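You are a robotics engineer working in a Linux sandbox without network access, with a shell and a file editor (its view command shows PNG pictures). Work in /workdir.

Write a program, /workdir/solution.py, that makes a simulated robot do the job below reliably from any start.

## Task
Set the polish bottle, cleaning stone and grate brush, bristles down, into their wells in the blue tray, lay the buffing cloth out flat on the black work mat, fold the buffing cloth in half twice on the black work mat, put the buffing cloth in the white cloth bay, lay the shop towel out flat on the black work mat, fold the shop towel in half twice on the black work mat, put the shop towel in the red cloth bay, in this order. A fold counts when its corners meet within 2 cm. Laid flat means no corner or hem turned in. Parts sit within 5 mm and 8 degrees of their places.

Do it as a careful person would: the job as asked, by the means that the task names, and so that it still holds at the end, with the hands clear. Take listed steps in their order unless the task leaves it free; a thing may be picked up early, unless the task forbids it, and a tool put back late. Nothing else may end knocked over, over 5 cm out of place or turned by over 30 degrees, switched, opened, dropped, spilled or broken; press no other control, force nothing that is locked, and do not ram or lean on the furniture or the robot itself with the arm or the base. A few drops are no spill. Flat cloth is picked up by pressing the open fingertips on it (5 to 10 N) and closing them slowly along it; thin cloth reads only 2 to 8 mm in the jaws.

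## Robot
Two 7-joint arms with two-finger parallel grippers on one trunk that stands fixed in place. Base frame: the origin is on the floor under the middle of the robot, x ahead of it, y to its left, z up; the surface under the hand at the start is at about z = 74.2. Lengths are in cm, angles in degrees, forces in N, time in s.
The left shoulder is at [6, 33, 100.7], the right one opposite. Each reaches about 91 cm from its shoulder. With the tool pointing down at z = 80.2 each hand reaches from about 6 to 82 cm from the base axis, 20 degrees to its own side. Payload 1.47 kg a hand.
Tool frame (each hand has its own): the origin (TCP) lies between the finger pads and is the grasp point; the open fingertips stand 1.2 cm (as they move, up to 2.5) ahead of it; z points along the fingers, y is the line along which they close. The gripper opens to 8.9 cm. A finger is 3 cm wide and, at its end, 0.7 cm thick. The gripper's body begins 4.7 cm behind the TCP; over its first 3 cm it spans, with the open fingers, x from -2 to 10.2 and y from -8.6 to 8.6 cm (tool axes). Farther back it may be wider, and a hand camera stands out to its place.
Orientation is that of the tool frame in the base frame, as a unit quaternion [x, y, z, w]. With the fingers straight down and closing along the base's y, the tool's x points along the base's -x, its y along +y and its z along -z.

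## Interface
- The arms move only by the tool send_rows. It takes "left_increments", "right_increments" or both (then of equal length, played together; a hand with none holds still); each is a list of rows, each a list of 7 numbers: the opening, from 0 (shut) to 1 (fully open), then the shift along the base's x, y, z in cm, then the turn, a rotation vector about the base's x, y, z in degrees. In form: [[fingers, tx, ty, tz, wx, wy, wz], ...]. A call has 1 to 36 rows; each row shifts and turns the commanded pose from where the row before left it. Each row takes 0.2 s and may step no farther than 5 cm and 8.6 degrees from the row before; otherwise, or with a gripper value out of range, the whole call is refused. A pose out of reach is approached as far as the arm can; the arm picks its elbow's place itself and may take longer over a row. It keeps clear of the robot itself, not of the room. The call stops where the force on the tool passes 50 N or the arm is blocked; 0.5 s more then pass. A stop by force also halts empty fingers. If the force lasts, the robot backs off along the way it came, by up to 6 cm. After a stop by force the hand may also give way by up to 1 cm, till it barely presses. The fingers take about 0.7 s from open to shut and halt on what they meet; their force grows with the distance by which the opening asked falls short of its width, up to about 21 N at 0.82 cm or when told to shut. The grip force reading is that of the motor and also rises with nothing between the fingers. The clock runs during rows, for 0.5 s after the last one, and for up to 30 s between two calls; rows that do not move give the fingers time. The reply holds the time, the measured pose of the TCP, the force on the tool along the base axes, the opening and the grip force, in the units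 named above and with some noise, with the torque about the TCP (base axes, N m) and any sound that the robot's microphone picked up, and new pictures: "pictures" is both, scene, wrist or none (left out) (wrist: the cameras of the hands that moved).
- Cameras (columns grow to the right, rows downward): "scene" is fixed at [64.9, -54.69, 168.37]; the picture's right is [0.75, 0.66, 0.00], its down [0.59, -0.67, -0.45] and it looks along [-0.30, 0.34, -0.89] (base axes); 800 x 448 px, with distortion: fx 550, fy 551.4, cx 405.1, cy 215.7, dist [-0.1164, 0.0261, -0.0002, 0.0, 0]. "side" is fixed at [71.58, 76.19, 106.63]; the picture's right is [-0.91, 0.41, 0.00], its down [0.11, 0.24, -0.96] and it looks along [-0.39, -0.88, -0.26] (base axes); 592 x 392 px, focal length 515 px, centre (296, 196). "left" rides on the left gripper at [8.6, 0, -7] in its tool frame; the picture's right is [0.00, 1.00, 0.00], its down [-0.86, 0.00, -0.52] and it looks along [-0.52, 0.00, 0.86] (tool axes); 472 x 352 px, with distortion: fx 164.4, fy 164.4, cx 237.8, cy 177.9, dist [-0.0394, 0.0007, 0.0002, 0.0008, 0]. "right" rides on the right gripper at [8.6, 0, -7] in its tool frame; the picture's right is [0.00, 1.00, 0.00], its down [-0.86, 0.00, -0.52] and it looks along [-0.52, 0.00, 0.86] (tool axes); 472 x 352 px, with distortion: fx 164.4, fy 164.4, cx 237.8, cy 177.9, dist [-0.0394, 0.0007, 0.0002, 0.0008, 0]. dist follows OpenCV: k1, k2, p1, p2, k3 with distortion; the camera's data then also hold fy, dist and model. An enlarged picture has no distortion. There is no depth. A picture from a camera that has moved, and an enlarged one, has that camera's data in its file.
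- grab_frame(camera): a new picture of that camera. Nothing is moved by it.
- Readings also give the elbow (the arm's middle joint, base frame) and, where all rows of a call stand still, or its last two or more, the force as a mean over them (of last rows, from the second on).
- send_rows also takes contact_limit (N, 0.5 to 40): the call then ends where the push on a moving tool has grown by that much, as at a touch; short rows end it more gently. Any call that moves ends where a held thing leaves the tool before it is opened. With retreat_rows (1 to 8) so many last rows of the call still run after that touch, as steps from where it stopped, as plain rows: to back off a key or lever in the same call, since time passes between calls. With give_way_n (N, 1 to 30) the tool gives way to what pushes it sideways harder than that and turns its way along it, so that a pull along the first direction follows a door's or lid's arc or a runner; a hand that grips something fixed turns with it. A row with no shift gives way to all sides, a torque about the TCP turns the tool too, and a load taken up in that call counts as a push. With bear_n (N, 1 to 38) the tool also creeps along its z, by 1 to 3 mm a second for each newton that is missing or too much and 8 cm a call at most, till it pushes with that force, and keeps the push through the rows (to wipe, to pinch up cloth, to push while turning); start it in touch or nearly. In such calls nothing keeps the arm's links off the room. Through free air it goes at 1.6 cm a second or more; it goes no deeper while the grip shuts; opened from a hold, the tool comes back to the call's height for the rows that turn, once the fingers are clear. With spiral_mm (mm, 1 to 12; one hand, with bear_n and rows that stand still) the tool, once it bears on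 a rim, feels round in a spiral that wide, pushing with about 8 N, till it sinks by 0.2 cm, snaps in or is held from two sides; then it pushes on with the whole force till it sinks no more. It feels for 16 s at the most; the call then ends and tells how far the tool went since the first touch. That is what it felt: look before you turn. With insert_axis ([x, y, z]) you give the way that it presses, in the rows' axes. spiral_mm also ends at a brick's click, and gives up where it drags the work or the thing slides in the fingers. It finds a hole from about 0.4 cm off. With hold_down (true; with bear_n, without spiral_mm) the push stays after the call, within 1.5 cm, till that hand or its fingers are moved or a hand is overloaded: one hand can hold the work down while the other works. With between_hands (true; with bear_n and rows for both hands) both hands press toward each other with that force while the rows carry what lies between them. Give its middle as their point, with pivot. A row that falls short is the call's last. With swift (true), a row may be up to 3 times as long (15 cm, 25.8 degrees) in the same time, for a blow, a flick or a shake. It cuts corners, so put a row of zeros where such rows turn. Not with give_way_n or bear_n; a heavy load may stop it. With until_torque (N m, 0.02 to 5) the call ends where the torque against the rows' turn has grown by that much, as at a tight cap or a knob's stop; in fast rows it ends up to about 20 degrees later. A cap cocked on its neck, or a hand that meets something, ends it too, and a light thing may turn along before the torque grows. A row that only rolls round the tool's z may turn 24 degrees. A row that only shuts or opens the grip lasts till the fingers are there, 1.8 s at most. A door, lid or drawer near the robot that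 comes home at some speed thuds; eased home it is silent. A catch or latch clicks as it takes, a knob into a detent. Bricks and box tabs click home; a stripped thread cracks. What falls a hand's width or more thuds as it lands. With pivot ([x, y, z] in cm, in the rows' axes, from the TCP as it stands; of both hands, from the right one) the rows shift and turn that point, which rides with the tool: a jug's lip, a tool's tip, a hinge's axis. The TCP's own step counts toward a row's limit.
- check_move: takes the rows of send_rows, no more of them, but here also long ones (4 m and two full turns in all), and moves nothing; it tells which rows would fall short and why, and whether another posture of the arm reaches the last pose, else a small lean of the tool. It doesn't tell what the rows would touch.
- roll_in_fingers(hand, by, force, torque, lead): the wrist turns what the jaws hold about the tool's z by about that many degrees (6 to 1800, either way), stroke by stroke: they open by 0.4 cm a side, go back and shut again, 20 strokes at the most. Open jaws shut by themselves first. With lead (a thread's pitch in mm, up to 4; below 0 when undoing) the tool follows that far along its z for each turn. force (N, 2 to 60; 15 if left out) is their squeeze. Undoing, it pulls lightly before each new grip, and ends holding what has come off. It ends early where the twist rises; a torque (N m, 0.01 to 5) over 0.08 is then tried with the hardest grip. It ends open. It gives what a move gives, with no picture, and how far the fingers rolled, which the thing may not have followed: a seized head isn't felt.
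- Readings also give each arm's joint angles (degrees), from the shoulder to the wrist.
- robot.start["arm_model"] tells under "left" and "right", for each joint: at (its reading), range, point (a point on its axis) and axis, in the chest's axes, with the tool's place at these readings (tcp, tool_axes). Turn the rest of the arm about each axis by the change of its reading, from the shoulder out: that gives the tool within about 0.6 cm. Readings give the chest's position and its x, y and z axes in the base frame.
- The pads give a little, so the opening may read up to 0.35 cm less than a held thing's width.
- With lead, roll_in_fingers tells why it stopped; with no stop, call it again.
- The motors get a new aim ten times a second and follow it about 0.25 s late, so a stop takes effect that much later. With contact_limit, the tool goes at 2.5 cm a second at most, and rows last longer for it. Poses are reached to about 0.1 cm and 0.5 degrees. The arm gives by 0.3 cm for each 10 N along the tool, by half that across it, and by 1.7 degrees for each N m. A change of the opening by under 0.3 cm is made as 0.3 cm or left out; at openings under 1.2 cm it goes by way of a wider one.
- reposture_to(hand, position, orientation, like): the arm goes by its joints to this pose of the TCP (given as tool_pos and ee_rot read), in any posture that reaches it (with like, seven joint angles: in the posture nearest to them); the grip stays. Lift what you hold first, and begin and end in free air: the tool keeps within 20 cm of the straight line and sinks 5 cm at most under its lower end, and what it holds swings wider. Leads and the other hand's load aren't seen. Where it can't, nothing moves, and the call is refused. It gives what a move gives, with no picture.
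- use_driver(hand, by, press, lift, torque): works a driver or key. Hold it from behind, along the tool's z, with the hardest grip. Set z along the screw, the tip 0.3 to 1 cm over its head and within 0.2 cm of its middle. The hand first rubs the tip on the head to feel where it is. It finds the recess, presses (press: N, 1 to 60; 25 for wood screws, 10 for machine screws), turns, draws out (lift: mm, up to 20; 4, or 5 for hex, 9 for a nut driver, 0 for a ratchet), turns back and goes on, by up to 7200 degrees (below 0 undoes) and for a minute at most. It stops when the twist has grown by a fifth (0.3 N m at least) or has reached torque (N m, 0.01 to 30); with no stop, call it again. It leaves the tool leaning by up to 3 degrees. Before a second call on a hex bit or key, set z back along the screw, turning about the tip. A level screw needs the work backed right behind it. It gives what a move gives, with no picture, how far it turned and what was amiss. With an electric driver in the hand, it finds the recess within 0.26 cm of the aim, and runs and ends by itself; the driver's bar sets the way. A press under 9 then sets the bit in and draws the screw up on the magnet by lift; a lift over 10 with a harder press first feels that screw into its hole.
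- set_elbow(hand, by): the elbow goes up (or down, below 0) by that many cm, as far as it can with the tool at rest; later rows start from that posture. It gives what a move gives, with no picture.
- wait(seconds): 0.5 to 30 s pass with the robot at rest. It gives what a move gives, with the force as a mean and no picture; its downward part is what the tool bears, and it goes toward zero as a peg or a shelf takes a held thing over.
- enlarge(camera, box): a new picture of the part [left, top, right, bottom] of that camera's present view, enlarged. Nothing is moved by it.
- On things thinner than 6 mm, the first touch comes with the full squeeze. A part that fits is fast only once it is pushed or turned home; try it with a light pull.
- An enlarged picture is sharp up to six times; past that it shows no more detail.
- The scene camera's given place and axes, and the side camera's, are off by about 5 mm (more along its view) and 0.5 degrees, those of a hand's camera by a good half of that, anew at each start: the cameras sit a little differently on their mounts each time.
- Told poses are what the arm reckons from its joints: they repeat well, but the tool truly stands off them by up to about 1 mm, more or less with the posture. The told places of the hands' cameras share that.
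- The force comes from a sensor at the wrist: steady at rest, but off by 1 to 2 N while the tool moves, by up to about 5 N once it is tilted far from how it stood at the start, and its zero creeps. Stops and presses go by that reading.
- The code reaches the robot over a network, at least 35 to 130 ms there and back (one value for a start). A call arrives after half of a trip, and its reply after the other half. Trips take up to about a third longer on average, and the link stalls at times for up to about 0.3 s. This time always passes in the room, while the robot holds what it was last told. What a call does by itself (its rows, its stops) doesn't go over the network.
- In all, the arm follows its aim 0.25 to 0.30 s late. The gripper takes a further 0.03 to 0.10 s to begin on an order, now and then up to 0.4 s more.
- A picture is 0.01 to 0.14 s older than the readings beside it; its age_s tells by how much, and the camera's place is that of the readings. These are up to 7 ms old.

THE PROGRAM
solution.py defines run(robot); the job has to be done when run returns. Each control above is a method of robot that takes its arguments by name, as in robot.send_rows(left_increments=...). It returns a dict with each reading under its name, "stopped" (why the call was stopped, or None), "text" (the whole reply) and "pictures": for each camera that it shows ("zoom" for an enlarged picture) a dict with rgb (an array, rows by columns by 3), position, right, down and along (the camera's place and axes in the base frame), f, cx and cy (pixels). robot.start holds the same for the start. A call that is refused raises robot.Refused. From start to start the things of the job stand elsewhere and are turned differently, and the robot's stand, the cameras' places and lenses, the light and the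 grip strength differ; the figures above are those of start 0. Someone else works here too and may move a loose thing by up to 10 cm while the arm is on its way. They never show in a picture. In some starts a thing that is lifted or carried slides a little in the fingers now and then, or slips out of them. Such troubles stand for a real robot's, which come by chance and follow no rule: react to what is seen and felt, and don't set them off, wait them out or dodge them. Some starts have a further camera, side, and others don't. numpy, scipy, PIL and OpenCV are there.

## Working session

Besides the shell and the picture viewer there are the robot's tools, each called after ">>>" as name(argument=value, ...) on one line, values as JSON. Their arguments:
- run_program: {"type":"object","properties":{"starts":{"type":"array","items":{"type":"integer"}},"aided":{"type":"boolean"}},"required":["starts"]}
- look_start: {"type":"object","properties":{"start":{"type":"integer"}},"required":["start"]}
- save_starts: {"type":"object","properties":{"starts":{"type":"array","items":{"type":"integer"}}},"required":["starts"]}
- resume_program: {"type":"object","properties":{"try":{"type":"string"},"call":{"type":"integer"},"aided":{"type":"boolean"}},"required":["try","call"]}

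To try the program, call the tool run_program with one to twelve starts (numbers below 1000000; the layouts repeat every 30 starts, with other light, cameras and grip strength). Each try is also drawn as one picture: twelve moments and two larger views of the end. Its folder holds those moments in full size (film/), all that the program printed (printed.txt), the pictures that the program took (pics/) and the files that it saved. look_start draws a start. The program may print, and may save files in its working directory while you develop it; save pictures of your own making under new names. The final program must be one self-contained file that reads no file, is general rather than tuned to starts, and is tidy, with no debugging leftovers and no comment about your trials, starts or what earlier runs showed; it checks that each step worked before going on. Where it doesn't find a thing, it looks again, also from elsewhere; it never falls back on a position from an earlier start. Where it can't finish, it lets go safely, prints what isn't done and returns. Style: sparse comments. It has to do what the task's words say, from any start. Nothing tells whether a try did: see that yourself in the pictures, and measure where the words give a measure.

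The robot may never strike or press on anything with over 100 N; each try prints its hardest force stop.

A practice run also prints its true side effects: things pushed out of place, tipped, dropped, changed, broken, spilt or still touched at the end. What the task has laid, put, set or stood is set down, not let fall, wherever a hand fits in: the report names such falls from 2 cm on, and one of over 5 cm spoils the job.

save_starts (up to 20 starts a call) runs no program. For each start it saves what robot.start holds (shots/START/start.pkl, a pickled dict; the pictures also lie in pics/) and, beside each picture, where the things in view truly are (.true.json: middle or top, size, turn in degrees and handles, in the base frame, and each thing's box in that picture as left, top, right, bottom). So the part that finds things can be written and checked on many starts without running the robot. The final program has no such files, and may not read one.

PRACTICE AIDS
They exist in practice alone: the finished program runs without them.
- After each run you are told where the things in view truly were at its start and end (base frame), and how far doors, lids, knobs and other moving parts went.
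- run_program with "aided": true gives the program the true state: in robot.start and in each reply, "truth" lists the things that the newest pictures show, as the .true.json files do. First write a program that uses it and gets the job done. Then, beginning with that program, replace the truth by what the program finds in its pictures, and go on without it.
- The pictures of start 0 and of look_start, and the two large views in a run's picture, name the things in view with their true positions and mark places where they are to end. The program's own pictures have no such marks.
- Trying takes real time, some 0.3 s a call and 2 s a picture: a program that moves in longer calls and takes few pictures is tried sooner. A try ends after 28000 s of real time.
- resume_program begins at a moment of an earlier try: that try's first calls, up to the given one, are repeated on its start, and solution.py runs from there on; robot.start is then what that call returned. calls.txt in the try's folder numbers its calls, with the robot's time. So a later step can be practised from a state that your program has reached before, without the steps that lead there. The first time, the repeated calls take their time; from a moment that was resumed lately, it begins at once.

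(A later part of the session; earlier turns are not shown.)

>>> run_program(starts=[1,2,4,5,7,8,11,13,14,15,20,21], aided=true)

```text
start 1: the program ran to its end; ended at 402 s after 247 calls; force stops 0; side effects: buff cloth is still touched; picture: runs/102_start1/film.png
truly, at the start (base frame, cm): polish bottle middle [43.7, 3.0, 80.1], turned -26.0 degrees; cleaning stone middle [37.0, -5.3, 76.3], turned 163.0 degrees; grate brush middle [52.6, -4.1, 76.1], turned 173.0 degrees; buffing cloth middle [30.0, 30.7, 74.5], its own corners [[19.8, 44.4, 74.1], [20.4, 18.2, 74.1], [39.2, 16.7, 74.1], [40.4, 42.9, 74.1]], 64% lying open; black work mat top [40.6, -1.1, 74.2], turned -90.0 degrees; white cloth bay top [31.6, -35.3, 74.3], turned -90.0 degrees; shop towel middle [53.9, 38.5, 74.8], its own corners [[45.8, 51.4, 74.1], [42.3, 25.4, 74.1], [64.4, 26.4, 74.1], [64.1, 52.2, 74.1]], 61% lying open; red cloth bay top [49.6, -35.3, 74.3], turned -90.0 degrees; care kit tray middle [40.6, -32.1, 75.5], turned -90.0 degrees; polish carton middle [80.2, 44.1, 80.5], turned -88.0 degrees
truly, at the end (base frame, cm): polish bottle middle [27.9, -22.5, 80.3], turned -14.0 degrees; cleaning stone middle [36.5, -22.5, 76.5], turned 90.0 degrees; grate brush middle [50.1, -22.5, 76.3], turned 90.0 degrees; buffing cloth middle [34.4, 1.8, 74.4], its own corners [[28.1, 16.0, 74.3], [28.0, -10.4, 74.3], [27.3, -9.6, 75.6], [28.3, 15.9, 75.4]], 50% lying open; black work mat top [40.6, -1.1, 74.2], turned -90.0 degrees; white cloth bay top [31.6, -35.3, 74.3], turned -90.0 degrees; shop towel middle [53.9, 38.5, 74.8], its own corners [[45.8, 51.4, 74.1], [42.3, 25.4, 74.1], [64.4, 26.4, 74.1], [64.1, 52.2, 74.1]], 61% lying open; red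 cloth bay top [49.6, -35.3, 74.3], turned -90.0 degrees; care kit tray middle [40.6, -32.1, 75.5], turned -90.0 degrees
polish bottle: stopped in row 14 (right hand): the held thing left the tool; the commanded pose is now the mea
cleaning stone: stopped in row 1 (right hand): the held thing left the tool; the commanded pose is now the mea
buffing cloth: the two layers are not both in the fingers

start 2: the program ran to its end; ended at 1008 s after 524 calls; force stops 0; side effects: none; picture: runs/102_start2/film.png
truly, at the start (base frame, cm): polish bottle middle [43.4, 13.4, 80.1], turned 151.0 degrees; cleaning stone middle [55.3, 2.2, 76.3], turned -63.0 degrees; grate brush middle [44.3, -4.5, 76.1], turned -144.0 degrees; buffing cloth middle [35.1, 41.8, 74.6], its own corners [[25.0, 55.5, 74.1], [25.4, 29.5, 74.1], [44.5, 28.0, 74.1], [45.3, 54.0, 74.1]], 62% lying open; black work mat top [45.6, 3.9, 74.2], turned -90.0 degrees; white cloth bay top [36.6, -30.3, 74.3], turned -90.0 degrees; shop towel middle [65.0, 41.6, 74.8], its own corners [[55.4, 53.5, 74.1], [55.0, 27.3, 74.2], [76.9, 30.8, 74.1], [73.5, 56.4, 74.1]], 61% lying open; red cloth bay top [54.6, -30.3, 74.3], turned -90.0 degrees; care kit tray middle [45.6, -27.1, 75.5], turned -90.0 degrees
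truly, at the end (base frame, cm): polish bottle middle [32.9, -17.5, 80.3], turned 164.0 degrees; cleaning stone middle [41.5, -17.6, 76.5], turned -90.0 degrees; grate brush middle [55.1, -17.6, 76.3], turned -90.0 degrees; buffing cloth middle [53.0, 7.9, 74.5], its own corners [[43.3, 24.5, 74.1], [38.3, -3.0, 74.3], [58.6, -7.3, 74.7], [55.6, 18.0, 75.8]], 75% lying open; black work mat top [45.6, 3.9, 74.2], turned -90.0 degrees; white cloth bay top [36.6, -30.3, 74.3], turned -90.0 degrees; shop towel middle [65.0, 41.6, 74.8], its own corners [[55.4, 53.5, 74.1], [55.0, 27.3, 74.2], [76.9, 30.8, 74.1], [73.5, 56.4, 74.1]], 61% lying open; red cloth bay top [54.6, -30.3, 74.3], turned -90.0 degrees; care kit tray middle [45.6, -27.1, 75.5], turned -90.0 degrees; polish carton middle [85.2, 49.1, 80.5], turned -88.0 degrees
polish bottle: stopped in row 14 (right hand): the held thing left the tool; the commanded pose is now the mea
oth.name} is not folded in its bay')
<run_path>.Trouble: the buffing cloth is not folded in its bay

start 4: the program ran to its end; ended at 711 s after 395 calls; force stops 0; side effects: none; picture: runs/102_start4/film.png
truly, at the start (base frame, cm): polish bottle middle [56.8, -22.2, 80.1], turned -102.0 degrees; cleaning stone middle [62.2, -15.7, 76.3], turned 70.0 degrees; grate brush middle [44.0, -12.4, 76.1], turned -144.0 degrees; buffing cloth middle [40.4, 25.0, 74.6], its own corners [[29.4, 38.0, 74.1], [31.9, 11.9, 74.1], [50.7, 11.8, 74.1], [49.8, 37.8, 74.1]], 62% lying open; black work mat top [50.6, -11.1, 74.2], turned -90.0 degrees; white cloth bay top [41.6, -45.3, 74.3], turned -90.0 degrees; shop towel middle [66.2, 22.2, 74.8], its own corners [[58.3, 35.3, 74.1], [54.2, 9.5, 74.2], [76.5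, 10.0, 74.1], [76.7, 35.6, 74.1]], 61% lying open; red cloth bay top [59.6, -45.3, 74.3], turned -90.0 degrees; care kit tray middle [50.6, -42.1, 75.5], turned -90.0 degrees
truly, at the end (base frame, cm): polish bottle middle [37.9, -32.5, 80.3], turned -103.0 degrees; cleaning stone middle [46.5, -32.6, 76.5], turned 89.0 degrees; grate brush middle [60.1, -32.6, 76.3], turned -90.0 degrees; buffing cloth middle [40.9, -46.0, 74.9], its own corners [[35.0, -38.9, 74.9], [36.8, -38.5, 74.5], [34.5, -38.8, 74.5], [35.3, -38.9, 74.8]], 27% lying open; black work mat top [50.6, -11.1, 74.2], turned -90.0 degrees; white cloth bay top [41.6, -45.3, 74.3], turned -90.0 degrees; shop towel middle [59.4, -44.1, 75.0], its own corners [[68.2, -49.9, 74.7], [54.0, -41.1, 74.5], [65.5, -51.0, 74.6], [68.1, -50.4, 74.5]], 29% lying open; red cloth bay top [59.6, -45.3, 74.3], turned -90.0 degrees; care kit tray middle [50.6, -42.1, 75.5], turned -90.0 degrees
shop towel: a layer has stayed on the mat

start 5: the program ran to its end; ended at 382 s after 232 calls; force stops 0; side effects: none; picture: runs/102_start5/film.png
truly, at the start (base frame, cm): polish bottle middle [43.4, 4.6, 80.1], turned 37.0 degrees; cleaning stone middle [28.2, -13.1, 76.3], turned -147.0 degrees; grate brush middle [45.6, -7.5, 76.1], turned 125.0 degrees; buffing cloth middle [30.2, 28.8, 74.6], its own corners [[19.6, 42.2, 74.1], [21.3, 15.9, 74.1], [40.1, 15.3, 74.1], [39.9, 41.4, 74.1]], 63% lying open; black work mat top [40.6, -6.1, 74.2], turned -90.0 degrees; white cloth bay top [31.6, -40.3, 74.3], turned -90.0 degrees; shop towel middle [58.7, 27.5, 74.8], its own corners [[49.0, 39.3, 74.1], [48.8, 13.2, 74.1], [70.7, 16.9, 74.1], [67.1, 42.4, 74.1]], 60% lying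 open; red cloth bay top [49.6, -40.3, 74.3], turned -90.0 degrees; care kit tray middle [40.6, -37.1, 75.5], turned -90.0 degrees
truly, at the end (base frame, cm): polish bottle middle [27.8, -27.6, 80.3], turned 37.0 degrees; cleaning stone middle [36.5, -27.7, 76.5], turned 90.0 degrees; grate brush middle [50.0, -27.6, 76.3], turned 90.0 degrees; buffing cloth middle [34.4, -3.6, 74.4], its own corners [[27.9, 11.1, 74.5], [28.0, -15.9, 74.3], [27.8, -15.8, 75.3], [27.2, 9.4, 75.4]], 50% lying open; black work mat top [40.6, -6.1, 74.2], turned -90.0 degrees; white cloth bay top [31.6, -40.3, 74.3], turned -90.0 degrees; shop towel middle [58.7, 27.5, 74.8], its own corners [[49.0, 39.3, 74.1], [48.8, 13.2, 74.1], [70.7, 16.9, 74.1], [67.1, 42.4, 74.1]], 60% lying open; red cloth bay top [49.6, -40.3, 74.3], turned -90.0 degrees; care kit tray middle [40.6, -37.1, 75.5], turned -90.0 degrees; polish carton middle [80.2, 39.1, 80.5], turned -88.0 degrees
grate brush: stopped in row 1 (right hand): the held thing left the tool; the commanded pose is now the measur
buffing cloth: the two layers are not both in the fingers
buffing cloth: the two layers are not both in the fingers

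start 7: the program ran to its end; ended at 383 s after 241 calls; force stops 0; side effects: buff cloth is still touched; picture: runs/102_start7/film.png
truly, at the start (base frame, cm): polish bottle middle [64.0, -5.3, 80.1], turned 24.0 degrees; cleaning stone middle [53.5, -17.0, 76.3], turned -14.0 degrees; grate brush middle [48.7, 1.5, 76.1], turned 29.0 degrees; buffing cloth middle [42.0, 22.6, 74.6], its own corners [[31.5, 36.2, 74.1], [33.3, 9.6, 74.1], [51.9, 9.1, 74.1], [51.5, 35.3, 74.1]], 62% lying open; black work mat top [50.6, -11.1, 74.2], turned -90.0 degrees; white cloth bay top [41.6, -45.3, 74.3], turned -90.0 degrees; shop towel middle [67.4, 27.7, 74.8], its own corners [[61.5, 41.7, 74.1], [54.0, 16.5, 74.2], [75.7, 14.1, 74.1], [79.5, 39.6, 74.1]], 61% lying open; red cloth bay top [59.6, -45.3, 74.3], turned -90.0 degrees; care kit tray middle [50.6, -42.1, 75.5], turned -90.0 degrees
truly, at the end (base frame, cm): polish bottle middle [37.7, -32.5, 80.3], turned 24.0 degrees; cleaning stone middle [46.6, -32.4, 76.5], turned 90.0 degrees; grate brush middle [60.0, -32.4, 76.3], turned 90.0 degrees; buffing cloth middle [41.6, -8.0, 74.5], its own corners [[35.4, 6.3, 74.3], [35.1, -19.1, 74.2], [35.5, -18.6, 76.3], [35.8, 5.7, 75.5]], 48% lying open; black work mat top [50.6, -11.1, 74.2], turned -90.0 degrees; white cloth bay top [41.6, -45.3, 74.3], turned -90.0 degrees; shop towel middle [67.4, 27.7, 74.8], its own corners [[61.5, 41.7, 74.1], [54.0, 16.5, 74.2], [75.7, 14.1, 74.1], [79.5, 39.6, 74.1]], 61% lying open; red cloth bay top [59.6, -45.3, 74.3], turned -90.0 degrees; care kit tray middle [50.6, -42.1, 75.5], turned -90.0 degrees
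cleaning stone: the part is not in the fingers
grate brush: stopped in row 7 (right hand): the held thing left the tool; the commanded pose is now the measur
buffing cloth: the two layers are not both in the fingers

start 8: the program ran to its end; ended at 865 s after 497 calls; force stops 0; side effects: none; picture: runs/102_start8/film.png
truly, at the start (base frame, cm): polish bottle middle [54.2, -4.1, 80.1], turned 105.0 degrees; cleaning stone middle [52.4, -17.3, 76.3], turned -41.0 degrees; grate brush middle [35.8, -12.0, 76.1], turned 14.0 degrees; buffing cloth middle [37.0, 22.6, 74.6], its own corners [[26.5, 36.2, 74.1], [28.3, 9.6, 74.1], [46.9, 9.1, 74.1], [46.5, 35.3, 74.1]], 62% lying open; black work mat top [45.6, -11.1, 74.2], turned -90.0 degrees; white cloth bay top [36.6, -45.3, 74.3], turned -90.0 degrees; shop towel middle [62.3, 23.3, 74.9], its own corners [[54.3, 36.2, 74.1], [50.6, 10.3, 74.2], [72.7, 11.2, 74.1], [72.6, 36.9, 74.1]], 61% lying open; red cloth bay top [54.6, -45.3, 74.3], turned -90.0 degrees; care kit tray middle [45.6, -42.1, 75.5], turned -90.0 degrees
truly, at the end (base frame, cm): polish bottle middle [32.8, -32.5, 80.3], turned 104.0 degrees; cleaning stone middle [41.4, -32.6, 76.5], turned -91.0 degrees; grate brush middle [54.9, -32.6, 76.3], turned 89.0 degrees; buffing cloth middle [36.5, -45.5, 74.9], its own corners [[29.0, -39.6, 74.8], [31.3, -39.1, 74.5], [29.7, -39.4, 74.5], [29.9, -38.5, 74.5]], 26% lying open; black work mat top [45.6, -11.1, 74.2], turned -90.0 degrees; white cloth bay top [36.5, -45.3, 74.3], turned -90.0 degrees; shop towel middle [54.0, -45.7, 75.0], its own corners [[60.5, -52.2, 75.1], [60.0, -51.9, 74.8], [63.2, -49.0, 75.7], [58.3, -53.4, 74.5]], 30% lying open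; red cloth bay top [54.5, -45.3, 74.3], turned -90.0 degrees; care kit tray middle [45.5, -42.1, 75.5], turned -90.0 degrees; gas valve middle [44.0, 76.1, 77.1], turned -90.0 degrees; gas valve middle [51.2, 76.1, 77.1], turned -90.0 degrees
shop towel: a layer has stayed on the mat
shop towel: a layer has stayed on the mat
shop towel: a layer has stayed on the mat

start 11: the program ran to its end; ended at 414 s after 235 calls; force stops 0; side effects: none; picture: runs/102_start11/film.png
truly, at the start (base frame, cm): polish bottle middle [68.6, 0.9, 80.1], turned -104.0 degrees; cleaning stone middle [51.9, 8.5, 76.3], turned 107.0 degrees; grate brush middle [43.6, 2.1, 76.1], turned -6.0 degrees; buffing cloth middle [47.0, 32.6, 74.6], its own corners [[36.5, 46.2, 74.1], [38.3, 19.6, 74.1], [56.9, 19.1, 74.1], [56.5, 45.3, 74.1]], 62% lying open; black work mat top [55.6, -1.1, 74.2], turned -90.0 degrees; white cloth bay top [46.6, -35.3, 74.3], turned -90.0 degrees; shop towel middle [70.9, 32.0, 74.8], its own corners [[63.9, 45.5, 74.1], [58.3, 20.0, 74.2], [80.6, 19.3, 74.1], [82.1, 44.9, 74.1]], 61% lying open; red cloth bay top [64.6, -35.3, 74.3], turned -90.0 degrees; care kit tray middle [55.6, -32.1, 75.5], turned -90.0 degrees
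truly, at the end (base frame, cm): polish bottle middle [42.9, -22.5, 80.3], turned -104.0 degrees; cleaning stone middle [51.6, -22.5, 76.5], turned 90.0 degrees; grate brush middle [65.0, -22.6, 76.3], turned -90.0 degrees; buffing cloth middle [47.4, 1.5, 74.5], its own corners [[41.1, 16.4, 74.3], [40.7, -10.4, 74.3], [41.2, -10.9, 75.5], [39.9, 14.2, 75.2]], 52% lying open; black work mat top [55.6, -1.1, 74.2], turned -90.0 degrees; white cloth bay top [46.6, -35.3, 74.3], turned -90.0 degrees; shop towel middle [70.9, 32.0, 74.8], its own corners [[63.9, 45.5, 74.1], [58.3, 20.0, 74.2], [80.6, 19.3, 74.1], [82.1, 44.9, 74.1]], 61% lying open; red cloth bay top [64.6, -35.3, 74.3], turned -90.0 degrees; care kit tray middle [55.6, -32.1, 75.5], turned -90.0 degrees
buffing cloth: the two layers are not both in the fingers
buffing cloth: the two layers are not both in the fingers
buffing cloth: the two layers are not both in the fingers

start 13: the program ran to its end; ended at 375 s after 221 calls; force stops 0; side effects: none; picture: runs/102_start13/film.png
truly, at the start (base frame, cm): polish bottle middle [55.4, -18.4, 80.1], turned -158.0 degrees; cleaning stone middle [53.7, -7.3, 76.3], turned 176.0 degrees; grate brush middle [38.1, -16.9, 76.1], turned 15.0 degrees; buffing cloth middle [39.8, 24.3, 74.6], its own corners [[29.1, 37.5, 74.1], [30.9, 11.4, 74.1], [49.6, 10.7, 74.1], [49.6, 36.8, 74.1]], 62% lying open; black work mat top [50.6, -11.1, 74.2], turned -90.0 degrees; white cloth bay top [41.6, -45.3, 74.3], turned -90.0 degrees; shop towel middle [65.2, 25.6, 74.8], its own corners [[56.7, 38.3, 74.1], [54.0, 12.2, 74.1], [76.0, 13.8, 74.1], [75.0, 39.5, 74.1]], 61% lying open; red cloth bay top [59.6, -45.3, 74.3], turned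 -90.0 degrees; care kit tray middle [50.6, -42.1, 75.5], turned -90.0 degrees
truly, at the end (base frame, cm): polish bottle middle [37.8, -32.5, 80.3], turned -163.0 degrees; cleaning stone middle [46.6, -32.4, 76.5], turned 90.0 degrees; grate brush middle [60.1, -32.5, 76.3], turned -90.0 degrees; buffing cloth middle [41.9, -8.4, 74.4], its own corners [[35.4, 6.4, 74.3], [35.5, -21.0, 74.3], [35.8, -21.9, 75.2], [34.5, 4.6, 75.2]], 52% lying open; black work mat top [50.6, -11.1, 74.2], turned -90.0 degrees; white cloth bay top [41.6, -45.3, 74.3], turned -90.0 degrees; shop towel middle [65.2, 25.6, 74.8], its own corners [[56.7, 38.3, 74.1], [54.0, 12.2, 74.1], [76.0, 13.8, 74.1], [75.0, 39.5, 74.1]], 61% lying open; red cloth bay top [59.6, -45.3, 74.3], turned -90.0 degrees; care kit tray middle [50.6, -42.1, 75.5], turned -90.0 degrees
buffing cloth: the two layers are not both in the fingers
buffing cloth: the two layers are not both in the fingers
buffing cloth: the two layers are not both in the fingers

start 14: the program ran to its end; ended at 702 s after 430 calls; force stops 1, the hardest at 50 N; side effects: dry cloth is still touched; picture: runs/102_start14/film.png
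truly, at the start (base frame, cm): polish bottle middle [48.1, -0.5, 80.1], turned 104.0 degrees; cleaning stone middle [65.7, -17.7, 76.3], turned -140.0 degrees; grate brush middle [50.8, -12.7, 76.1], turned -134.0 degrees; buffing cloth middle [42.0, 27.6, 74.6], its own corners [[31.5, 41.2, 74.1], [33.3, 14.6, 74.1], [51.9, 14.1, 74.1], [51.5, 40.3, 74.1]], 62% lying open; black work mat top [50.6, -6.1, 74.2], turned -90.0 degrees; white cloth bay top [41.6, -40.3, 74.3], turned -90.0 degrees; shop towel middle [67.3, 32.7, 74.9], its own corners [[59.7, 45.9, 74.1], [55.0, 20.2, 74.2], [77.2, 20.3, 74.1], [78.0, 45.9, 74.1]], 61% lying open; red cloth bay top [59.6, -40.3, 74.3], turned -90.0 degrees; care kit tray middle [50.6, -37.1, 75.5], turned -90.0 degrees
truly, at the end (base frame, cm): polish bottle middle [37.9, -29.2, 80.6], turned 107.0 degrees; cleaning stone middle [46.7, -27.6, 76.5], turned -90.0 degrees; grate brush middle [60.2, -27.5, 76.3], turned -90.0 degrees; buffing cloth middle [41.2, -40.3, 75.0], its own corners [[34.8, -34.5, 74.8], [36.8, -34.4, 74.5], [33.1, -33.7, 74.5], [35.8, -32.6, 74.5]], 28% lying open; black work mat top [50.6, -6.1, 74.2], turned -90.0 degrees; white cloth bay top [41.7, -40.3, 74.3], turned -90.0 degrees; shop towel middle [41.5, -6.0, 74.6], its own corners [[35.9, 9.1, 74.3], [35.0, -17.9, 74.3], [35.1, -18.8, 75.7], [34.3, 6.7, 75.2]], 49% lying open; red cloth bay top [59.7, -40.3, 74.3], turned -90.0 degrees; care kit tray middle [50.7, -37.1, 75.5], turned -90.0 degrees
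buffing cloth: the two layers are not both in the fingers
buffing cloth: the two layers are not both in the fingers
shop towel: stopped in row 3 (right hand): the force on the tool passed its limit at 50 N (the readings are fr

start 15: the program ran to its end; ended at 378 s after 223 calls; force stops 0; side effects: none; picture: runs/102_start15/film.png
truly, at the start (base frame, cm): polish bottle middle [43.8, -10.1, 80.1], turned 174.0 degrees; cleaning stone middle [41.4, -3.0, 76.3], turned -124.0 degrees; grate brush middle [55.3, -4.0, 76.1], turned -67.0 degrees; buffing cloth middle [35.2, 33.0, 74.6], its own corners [[24.3, 46.2, 74.1], [26.6, 19.9, 74.1], [45.3, 19.6, 74.1], [44.7, 45.7, 74.1]], 63% lying open; black work mat top [45.6, -1.1, 74.2], turned -90.0 degrees; white cloth bay top [36.6, -35.3, 74.3], turned -90.0 degrees; shop towel middle [64.2, 35.2, 74.9], its own corners [[59.2, 49.6, 74.1], [49.9, 25.0, 74.2], [71.7, 21.1, 74.1], [77.2, 46.3, 74.1]], 61% lying open; red cloth bay top [54.6, -35.3, 74.3], turned -90.0 degrees; care kit tray middle [45.6, -32.1, 75.5], turned -90.0 degrees
truly, at the end (base frame, cm): polish bottle middle [32.9, -22.6, 80.3], turned 174.0 degrees; cleaning stone middle [41.6, -22.6, 76.5], turned -90.0 degrees; grate brush middle [55.1, -22.6, 76.3], turned -90.0 degrees; buffing cloth middle [39.7, 1.6, 74.5], its own corners [[33.0, 16.0, 74.4], [33.0, -10.9, 74.3], [33.6, -11.2, 75.2], [32.7, 14.6, 75.5]], 51% lying open; black work mat top [45.6, -1.1, 74.2], turned -90.0 degrees; white cloth bay top [36.6, -35.3, 74.3], turned -90.0 degrees; shop towel middle [64.2, 35.2, 74.9], its own corners [[59.2, 49.6, 74.1], [49.9, 25.0, 74.2], [71.7, 21.1, 74.1], [77.2, 46.3, 74.1]], 61% lying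 open; red cloth bay top [54.6, -35.3, 74.3], turned -90.0 degrees; care kit tray middle [45.6, -32.1, 75.5], turned -90.0 degrees
buffing cloth: the two layers are not both in the fingers
buffing cloth: the two layers are not both in the fingers
buffing cloth: the two layers are not both in the fingers

start 20: the program ran to its end; ended at 368 s after 224 calls; force stops 0; side effects: none; picture: runs/102_start20/film.png
truly, at the start (base frame, cm): polish bottle middle [32.5, -13.7, 80.1], turned -112.0 degrees; cleaning stone middle [52.8, -9.1, 76.3], turned -90.0 degrees; grate brush middle [44.1, -17.9, 76.1], turned -9.0 degrees; buffing cloth middle [29.0, 28.2, 74.5], its own corners [[18.3, 41.8, 74.1], [21.2, 14.8, 74.1], [39.0, 14.7, 74.1], [38.6, 40.8, 74.1]], 63% lying open; black work mat top [40.6, -11.1, 74.2], turned -90.0 degrees; white cloth bay top [31.6, -45.3, 74.3], turned -90.0 degrees; shop towel middle [55.9, 24.6, 74.8], its own corners [[52.4, 39.4, 74.1], [40.7, 15.8, 74.2], [62.0, 9.8, 74.1], [69.9, 34.3, 74.1]], 61% lying open; red cloth bay top [49.6, -45.3, 74.3], turned -90.0 degrees; care kit tray middle [40.6, -42.1, 75.5], turned -90.0 degrees
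truly, at the end (base frame, cm): polish bottle middle [27.8, -32.6, 80.3], turned -112.0 degrees; cleaning stone middle [36.6, -32.5, 76.5], turned -90.0 degrees; grate brush middle [50.0, -32.5, 76.3], turned -90.0 degrees; buffing cloth middle [34.7, -8.5, 74.4], its own corners [[28.4, 6.3, 74.3], [27.9, -21.1, 74.3], [28.4, -21.2, 75.3], [28.3, 5.0, 75.5]], 51% lying open; black work mat top [40.6, -11.1, 74.2], turned -90.0 degrees; white cloth bay top [31.6, -45.3, 74.3], turned -90.0 degrees; shop towel middle [54.0, 24.2, 74.2], its own corners [[48.5, 40.8, 74.1], [36.7, 15.9, 74.3], [63.1, 8.5, 74.1], [68.6, 34.8, 74.1]], 85% lying open; red cloth bay top [49.6, -45.3, 74.3], turned -90.0 degrees; care kit tray middle [40.6, -42.1, 75.5], turned -90.0 degrees; polish carton middle [80.2, 34.1, 80.5], turned -88.0 degrees
buffing cloth: the two layers are not both in the fingers
buffing cloth: the two layers are not both in the fingers
buffing cloth: the two layers are not both in the fingers

start 21: the program ran to its end; ended at 722 s after 414 calls; force stops 0; side effects: none; picture: runs/102_start21/film.png
truly, at the start (base frame, cm): polish bottle middle [62.5, -12.2, 80.1], turned 32.0 degrees; cleaning stone middle [56.0, 1.0, 76.3], turned 112.0 degrees; grate brush middle [46.2, -2.8, 76.1], turned -169.0 degrees; buffing cloth middle [42.0, 32.6, 74.6], its own corners [[31.5, 46.2, 74.1], [33.3, 19.6, 74.1], [51.9, 19.1, 74.1], [51.5, 45.3, 74.1]], 62% lying open; black work mat top [50.6, -1.1, 74.2], turned -90.0 degrees; white cloth bay top [41.6, -35.3, 74.3], turned -90.0 degrees; shop towel middle [69.0, 35.4, 74.8], its own corners [[60.7, 48.2, 74.1], [57.6, 22.3, 74.2], [79.6, 23.5, 74.1], [79.0, 49.2, 74.1]],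 61% lying open; red cloth bay top [59.6, -35.3, 74.3], turned -90.0 degrees; care kit tray middle [50.6, -32.1, 75.5], turned -90.0 degrees
truly, at the end (base frame, cm): polish bottle middle [37.7, -22.5, 80.3], turned 45.0 degrees; cleaning stone middle [46.5, -22.5, 76.5], turned 90.0 degrees; grate brush middle [60.0, -22.5, 76.3], turned -90.0 degrees; buffing cloth middle [41.2, -36.8, 75.0], its own corners [[33.9, -30.2, 74.5], [36.1, -30.7, 74.5], [34.6, -30.9, 74.5], [34.5, -30.2, 74.5]], 27% lying open; black work mat top [50.6, -1.1, 74.2], turned -90.0 degrees; white cloth bay top [41.5, -35.3, 74.3], turned -90.0 degrees; shop towel middle [59.0, -34.0, 74.9], its own corners [[66.1, -39.3, 74.9], [61.8, -42.3, 74.6], [64.0, -42.1, 75.2], [66.4, -40.0, 74.5]], 29% lying open; red cloth bay top [59.5, -35.3, 74.3], turned -90.0 degrees; care kit tray middle [50.5, -32.1, 75.5], turned -90.0 degrees
polish bottle: the part did not sink into its well
```

```bash
cd /workdir; for n in 1 2 4 5 7 8 11 13 14 15 20 21; do echo == $n; grep -E "^RESULT|^PRINT" runs/102_start$n/log.txt | grep -v "seen\|scooped\|ways\| flat " | sed 's/RESULT *//' | cut -c1-150 | head -32; done | cut -c1-150 | awk '/^==/{k=0} {k++; if (k<27) print}' | grep -v "not both\|^hem"
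```

```text
== 1
variant {'flip': -1, 'bite': 2.1}
PRINT polish bottle: stopped in row 14 (right hand): the held thing left the tool; the commanded pose is now the measured one
PRINT cleaning stone: stopped in row 1 (right hand): the held thing left the tool; the commanded pose is now the measured one
yellow fold1 #158 [-0.3,0.1,1.2] [0.3,0.0,1.2] max 1.2
hook right op 0.16 2.42 gf 24.8
yellow fold1 #179 [-0.4,0.0,0.9] [0.3,0.0,1.2] max 1.2
hook right op 0.16 2.42 gf 24.9
yellow fold1 #194 [-0.2,-0.2,1.0] [0.3,0.0,1.2] max 1.2
hook right op 0.16 2.42 gf 25.0
yellow fold1 #209 [-0.5,-0.2,1.0] [0.3,0.0,1.2] max 1.2
hook right op 0.16 2.42 gf 22.2
yellow fold1 #224 [-0.5,-0.1,1.1] [0.3,0.0,1.1] max 1.2
hook right op 0.16 2.42 gf 25.0
yellow fold1 #239 [-0.4,-0.3,1.1] [0.3,0.0,1.1] max 1.2
hook right op 0.16 2.42 gf 25.1
== 2
variant {'flip': 1, 'bite': 2.1}
PRINT polish bottle: stopped in row 14 (right hand): the held thing left the tool; the commanded pose is now the measured one
PRINT oth.name} is not folded in its bay')
== 4
variant {'flip': -1, 'bite': 3.4}
yellow fold1 #121 [0.1,0.0,1.2] [0.7,0.0,1.2] max 1.4
hook right op 0.35 2.34 gf 27.9
hook left op 0.35 0.21 gf 27.9
behind 0.0 16
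yellow fold2 #152 c0 [35.6,5.8,74.4] rel [[1.5,-0.4,1.3],[0.8,0.8,1.0],[0.3,-0.5,0.1]] max 2.0 xy 1.6
corners gap 2.1 shift [2.0,-0.4] err c0 [0.2,-0.2] c1 [0.2,-0.0] c2 [-0.2,-0.1]
yellow square #162 c0 [35.6,5.8,74.4] rel [[0.0,-0.8,1.4],[0.7,0.9,1.0],[0.3,-0.5,0.1]] max 1.9 xy 1.8
corners gap 1.8 shift [0.4,0.2] err c0 [0.2,-0.2] c1 [-0.1,-0.0] c2 [-0.2,-0.1]
hook closed op 0.28 0.0 gf 21.4
yellow over #188 c0 [41.2,-37.8,88.9] rel [[1.7,-1.1,2.5],[1.3,-1.8,0.3],[0.5,-1.0,0.3]] max 3.2 xy 2.2
yellow bay #192 c0 [34.8,-36.7,74.5] rel [[2.0,-1.8,0.0],[-0.4,-2.1,0.0],[0.3,-0.5,0.0]] max 2.7 xy 2.7
yellow square #202 c0 [35.0,-38.9,74.9] rel [[1.8,0.4,-0.4],[-0.5,0.1,-0.4],[0.3,0.0,-0.1]] max 2.3 xy 2.3
green fold1 #291 [0.5,0.0,0.9] [0.2,-0.2,1.1] max 1.1
hook right op 0.21 2.34 gf 28.0
hook left op 0.21 0.32 gf 27.7
behind 9.199999809265137 16
PRINT shop towel: a layer has stayed on the mat
green fold1 #323 [0.3,0.4,1.4] [-0.1,-0.7,1.1] max 1.5
hook right op 0.21 1.75 gf 23.5
hook left op 0.17 0.32 gf 22.9
== 5
variant {'flip': -1, 'bite': 2.1}
PRINT grate brush: stopped in row 1 (right hand): the held thing left the tool; the commanded pose is now the measured one
yellow fold1 #138 [-0.3,-0.3,1.2] [0.3,-0.4,1.2] max 1.3
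hook right op 0.15 2.36 gf 26.8
yellow fold1 #160 [-0.2,0.1,0.2] [-0.6,-1.6,0.9] max 1.9
hook right op 0.19 2.36 gf 27.9
yellow fold1 #175 [0.0,0.0,0.6] [-0.6,-1.6,0.9] max 1.9
hook right op 0.19 2.36 gf 24.6
yellow fold1 #190 [-0.1,-0.4,0.8] [-0.6,-1.6,0.9] max 1.9
hook right op 0.15 2.36 gf 27.9
yellow fold1 #205 [-0.2,0.3,0.7] [-0.7,-1.7,0.9] max 2.0
hook right op 0.19 2.36 gf 23.9
yellow fold1 #220 [-0.1,-0.6,0.9] [-0.7,-1.7,0.9] max 2.0
hook right op 0.15 2.36 gf 27.7
PRINT oth.name} is not folded in its bay')
== 7
variant {'flip': 1, 'bite': 2.1}
PRINT cleaning stone: the part is not in the fingers
PRINT grate brush: stopped in row 7 (right hand): the held thing left the tool; the commanded pose is now the measured one
yellow fold1 #151 [-0.1,-0.2,1.2] [0.6,-0.3,1.2] max 1.4
hook right op 0.15 2.44 gf 23.7
yellow fold1 #173 [0.0,0.2,1.2] [0.4,-0.6,1.2] max 1.4
hook right op 0.18 2.44 gf 27.3
yellow fold1 #188 [0.3,0.3,1.4] [0.4,-0.6,1.2] max 1.5
hook right op 0.15 2.44 gf 26.5
yellow fold1 #203 [0.2,-0.1,1.3] [0.4,-0.6,1.2] max 1.4
hook right op 0.15 2.44 gf 27.0
yellow fold1 #218 [0.1,-0.5,1.5] [0.4,-0.6,1.2] max 1.6
hook right op 0.15 2.44 gf 26.7
yellow fold1 #233 [0.3,-0.5,1.6] [0.4,-0.6,1.2] max 1.7
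hook right op 0.18 2.44 gf 26.6
== 8
variant {'flip': -1, 'bite': 3.4}
yellow fold1 #123 [-0.1,0.2,1.2] [0.6,-0.3,1.2] max 1.4
hook right op 0.36 2.39 gf 21.7
hook left op 0.36 0.83 gf 21.6
behind 0.0 16
yellow fold2 #155 c0 [34.0,6.4,74.3] rel [[-0.9,-1.0,1.6],[-0.3,0.3,0.9],[0.2,-0.7,0.1]] max 2.1 xy 1.4
corners gap 1.7 shift [-0.6,0.4] err c0 [0.2,-0.2] c1 [0.1,0.1] c2 [-0.6,-0.0]
hook closed op 0.36 0.0 gf 21.8
yellow over #183 c0 [39.2,-38.5,88.4] rel [[2.3,-0.7,2.6],[1.7,-1.3,1.0],[1.0,-1.0,0.8]] max 3.5 xy 2.4
yellow bay #187 c0 [29.3,-37.6,74.5] rel [[2.0,-1.5,0.0],[0.5,-1.8,0.0],[0.6,-0.7,0.0]] max 2.5 xy 2.5
yellow square #197 c0 [29.0,-39.6,74.8] rel [[2.3,0.5,-0.3],[0.8,0.2,-0.3],[0.9,1.1,-0.3]] max 2.4 xy 2.4
green fold1 #288 [-1.1,0.2,0.7] [-0.1,0.1,1.2] max 1.3
green fold1 #300 [3.5,-3.2,0.0] [-0.7,-3.1,1.3] max 4.7
green fold1 #312 [0.6,-1.5,0.3] [-0.4,-1.3,1.2] max 1.8
green fold1 #324 [0.3,-1.3,0.5] [-0.5,-1.2,1.3] max 1.8
== 11
variant {'flip': -1, 'bite': 2.1}
yellow fold1 #137 [-0.1,-0.2,1.2] [0.4,-0.3,1.2] max 1.3
hook right op 0.18 2.37 gf 13.9
yellow fold1 #161 [-0.1,-0.6,0.4] [-0.6,-1.5,1.1] max 2.0
hook right op 0.15 2.37 gf 27.8
yellow fold1 #178 [0.1,-0.7,0.5] [-1.2,-2.2,0.9] max 2.7
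hook right op 0.15 2.37 gf 24.3
yellow fold1 #193 [0.4,-0.4,0.7] [-1.2,-2.2,0.9] max 2.7
hook right op 0.18 2.37 gf 23.8
yellow fold1 #208 [0.4,-0.7,0.9] [-1.2,-2.2,0.9] max 2.7
hook right op 0.15 2.37 gf 22.9
yellow fold1 #223 [0.4,-0.2,1.1] [-1.2,-2.2,0.9] max 2.7
hook right op 0.15 2.37 gf 18.0
PRINT oth.name} is not folded in its bay')
== 13
variant {'flip': 1, 'bite': 2.1}
yellow fold1 #127 [-0.2,0.0,1.2] [0.2,-0.3,1.2] max 1.3
hook right op 0.17 2.41 gf 24.5
yellow fold1 #149 [-0.2,-0.6,0.5] [-0.7,-1.7,1.1] max 2.1
hook right op 0.17 2.41 gf 22.8
yellow fold1 #164 [-0.1,-0.5,0.7] [-0.9,-1.8,0.9] max 2.2
hook right op 0.17 2.41 gf 16.4
yellow fold1 #179 [0.2,-0.4,0.8] [-0.9,-1.8,0.9] max 2.2
hook right op 0.17 2.38 gf 26.3
yellow fold1 #194 [0.1,-0.7,0.7] [-0.9,-1.8,0.9] max 2.2
hook right op 0.17 2.41 gf 22.5
yellow fold1 #209 [0.0,-0.7,0.9] [-0.9,-1.8,0.9] max 2.2
hook right op 0.17 2.41 gf 25.8
PRINT oth.name} is not folded in its bay')
== 14
variant {'flip': -1, 'bite': 3.4}
yellow fold1 #123 [-0.3,0.0,1.2] [0.2,-0.4,1.1] max 1.2
hook right op 0.2 2.41 gf 27.8
yellow fold1 #143 [-1.0,-0.1,0.4] [-0.1,-0.7,1.1] max 1.3
hook right op 0.23 2.41 gf 27.5
yellow fold1 #158 [-0.7,-1.0,0.4] [-0.2,-0.7,1.1] max 1.3
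hook right op 0.26 2.41 gf 27.6
hook left op 0.26 0.23 gf 27.7
behind 0.0 16
yellow fold2 #188 c0 [36.2,11.2,74.3] rel [[-0.3,-0.6,1.4],[-0.3,0.5,1.4],[-0.3,-0.7,0.0]] max 1.8 xy 1.2
corners gap 1.5 shift [0.0,0.0] err c0 [0.1,-0.2] c1 [-0.0,0.1] c2 [-0.3,0.2]
hook closed op 0.23 0.0 gf 28.1
yellow over #216 c0 [40.7,-33.1,88.6] rel [[2.7,-0.8,3.1],[2.4,-0.5,-0.2],[1.4,-0.1,1.4]] max 4.2 xy 2.8
yellow bay #220 c0 [34.7,-31.9,74.5] rel [[2.0,-2.6,-0.1],[-1.7,-1.6,0.0],[1.2,-0.1,0.0]] max 3.8 xy 3.8
yellow square #230 c0 [34.8,-34.5,74.8] rel [[2.0,0.1,-0.3],[-1.7,0.8,-0.3],[1.0,1.9,-0.3]] max 3.8 xy 3.8
green fold1 #305 [-1.0,0.4,-0.3] [-0.2,-0.1,1.2] max 1.2
green fold1 #317 [2.1,-3.3,-0.5] [-0.7,-3.1,1.2] max 3.9
== 15
variant {'flip': -1, 'bite': 2.1}
yellow fold1 #131 [-0.2,0.1,1.3] [0.8,0.2,1.1] max 1.4
hook right op 0.16 2.37 gf 27.8
yellow fold1 #151 [0.0,0.1,0.9] [0.8,0.1,1.1] max 1.4
hook right op 0.16 2.37 gf 25.0
yellow fold1 #166 [-0.1,-0.4,0.7] [-0.3,-1.4,1.1] max 1.8
hook right op 0.16 2.37 gf 27.6
yellow fold1 #181 [0.3,-0.7,0.8] [-0.3,-1.4,1.1] max 1.8
hook right op 0.16 2.37 gf 28.3
yellow fold1 #196 [0.4,-0.6,0.9] [-0.3,-1.4,1.1] max 1.8
hook right op 0.16 2.37 gf 23.5
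yellow fold1 #211 [0.5,-0.8,0.8] [-0.3,-1.4,1.1] max 1.8
hook right op 0.16 2.37 gf 18.3
PRINT oth.name} is not folded in its bay')
== 20
variant {'flip': 1, 'bite': 2.1}
yellow fold1 #129 [0.0,0.0,1.2] [0.4,-0.5,1.2] max 1.4
hook right op 0.0 2.39 gf 19.7
yellow fold1 #150 [0.0,-0.2,0.9] [0.0,-1.0,1.2] max 1.6
hook right op 0.19 2.39 gf 28.1
yellow fold1 #165 [0.3,-0.1,1.1] [-0.1,-1.3,1.2] max 1.8
hook right op 0.15 2.39 gf 25.6
yellow fold1 #180 [0.3,-0.2,1.0] [-0.1,-1.3,1.2] max 1.8
hook right op 0.15 2.39 gf 28.1
yellow fold1 #196 [0.2,-0.3,1.0] [-0.1,-1.3,1.2] max 1.8
hook right op 0.15 2.39 gf 27.5
yellow fold1 #212 [0.2,-0.3,0.9] [-0.1,-1.3,1.2] max 1.8
hook right op 0.15 2.39 gf 27.9
PRINT oth.name} is not folded in its bay')
== 21
variant {'flip': -1, 'bite': 3.4}
PRINT polish bottle: the part did not sink into its well
yellow fold1 #176 [-0.4,0.3,1.2] [0.5,-0.2,1.2] max 1.3
hook right op 0.36 2.38 gf 22.2
hook left op 0.36 0.25 gf 22.0
behind 0.0 16
yellow fold2 #209 c0 [36.1,16.1,74.3] rel [[-0.2,-0.5,1.4],[-1.1,-0.3,0.5],[0.1,-0.2,0.2]] max 1.5 xy 1.2
corners gap 1.7 shift [1.2,0.0] err c0 [0.6,-0.2] c1 [-0.7,0.2] c2 [-0.2,-0.1]
hook closed op 0.29 0.0 gf 21.7
yellow over #237 c0 [41.5,-29.9,88.0] rel [[2.3,-0.9,2.8],[1.6,-0.7,0.9],[0.8,-0.6,0.4]] max 3.7 xy 2.5
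yellow bay #241 c0 [34.2,-27.9,74.5] rel [[1.8,-2.6,0.0],[0.2,-2.0,0.0],[0.0,-0.6,0.0]] max 3.2 xy 3.2
yellow square #251 c0 [34.0,-30.2,74.5] rel [[2.2,-0.5,0.0],[0.7,-0.7,0.0],[0.6,-0.1,0.0]] max 2.3 xy 2.3
green fold1 #338 [-0.5,0.1,1.3] [-0.2,0.6,1.1] max 1.4
hook right op 0.25 2.38 gf 22.1
hook left op 0.25 0.29 gf 22.0
behind 0.0 16
green fold2 #370 c0 [35.3,14.9,74.3] rel [[-0.7,-0.3,0.6],[-1.0,0.4,0.2],[-0.4,0.1,0.2]] max 1.1 xy 1.1
hook closed op 0.76 0.0 gf 21.3
hook closed op 0.43 0.0 gf 21.6
green over #395 c0 [61.9,-41.1,88.9] rel [[-2.1,0.3,3.6],[-1.2,-0.5,2.4],[-2.2,1.3,-0.3]] max 4.2 xy 2.6
green bay #399 c0 [66.6,-41.8,74.5] rel [[-4.8,-0.5,0.0],[-2.6,-0.6,0.3],[0.2,0.7,0.0]] max 5.1 xy 5.1
```

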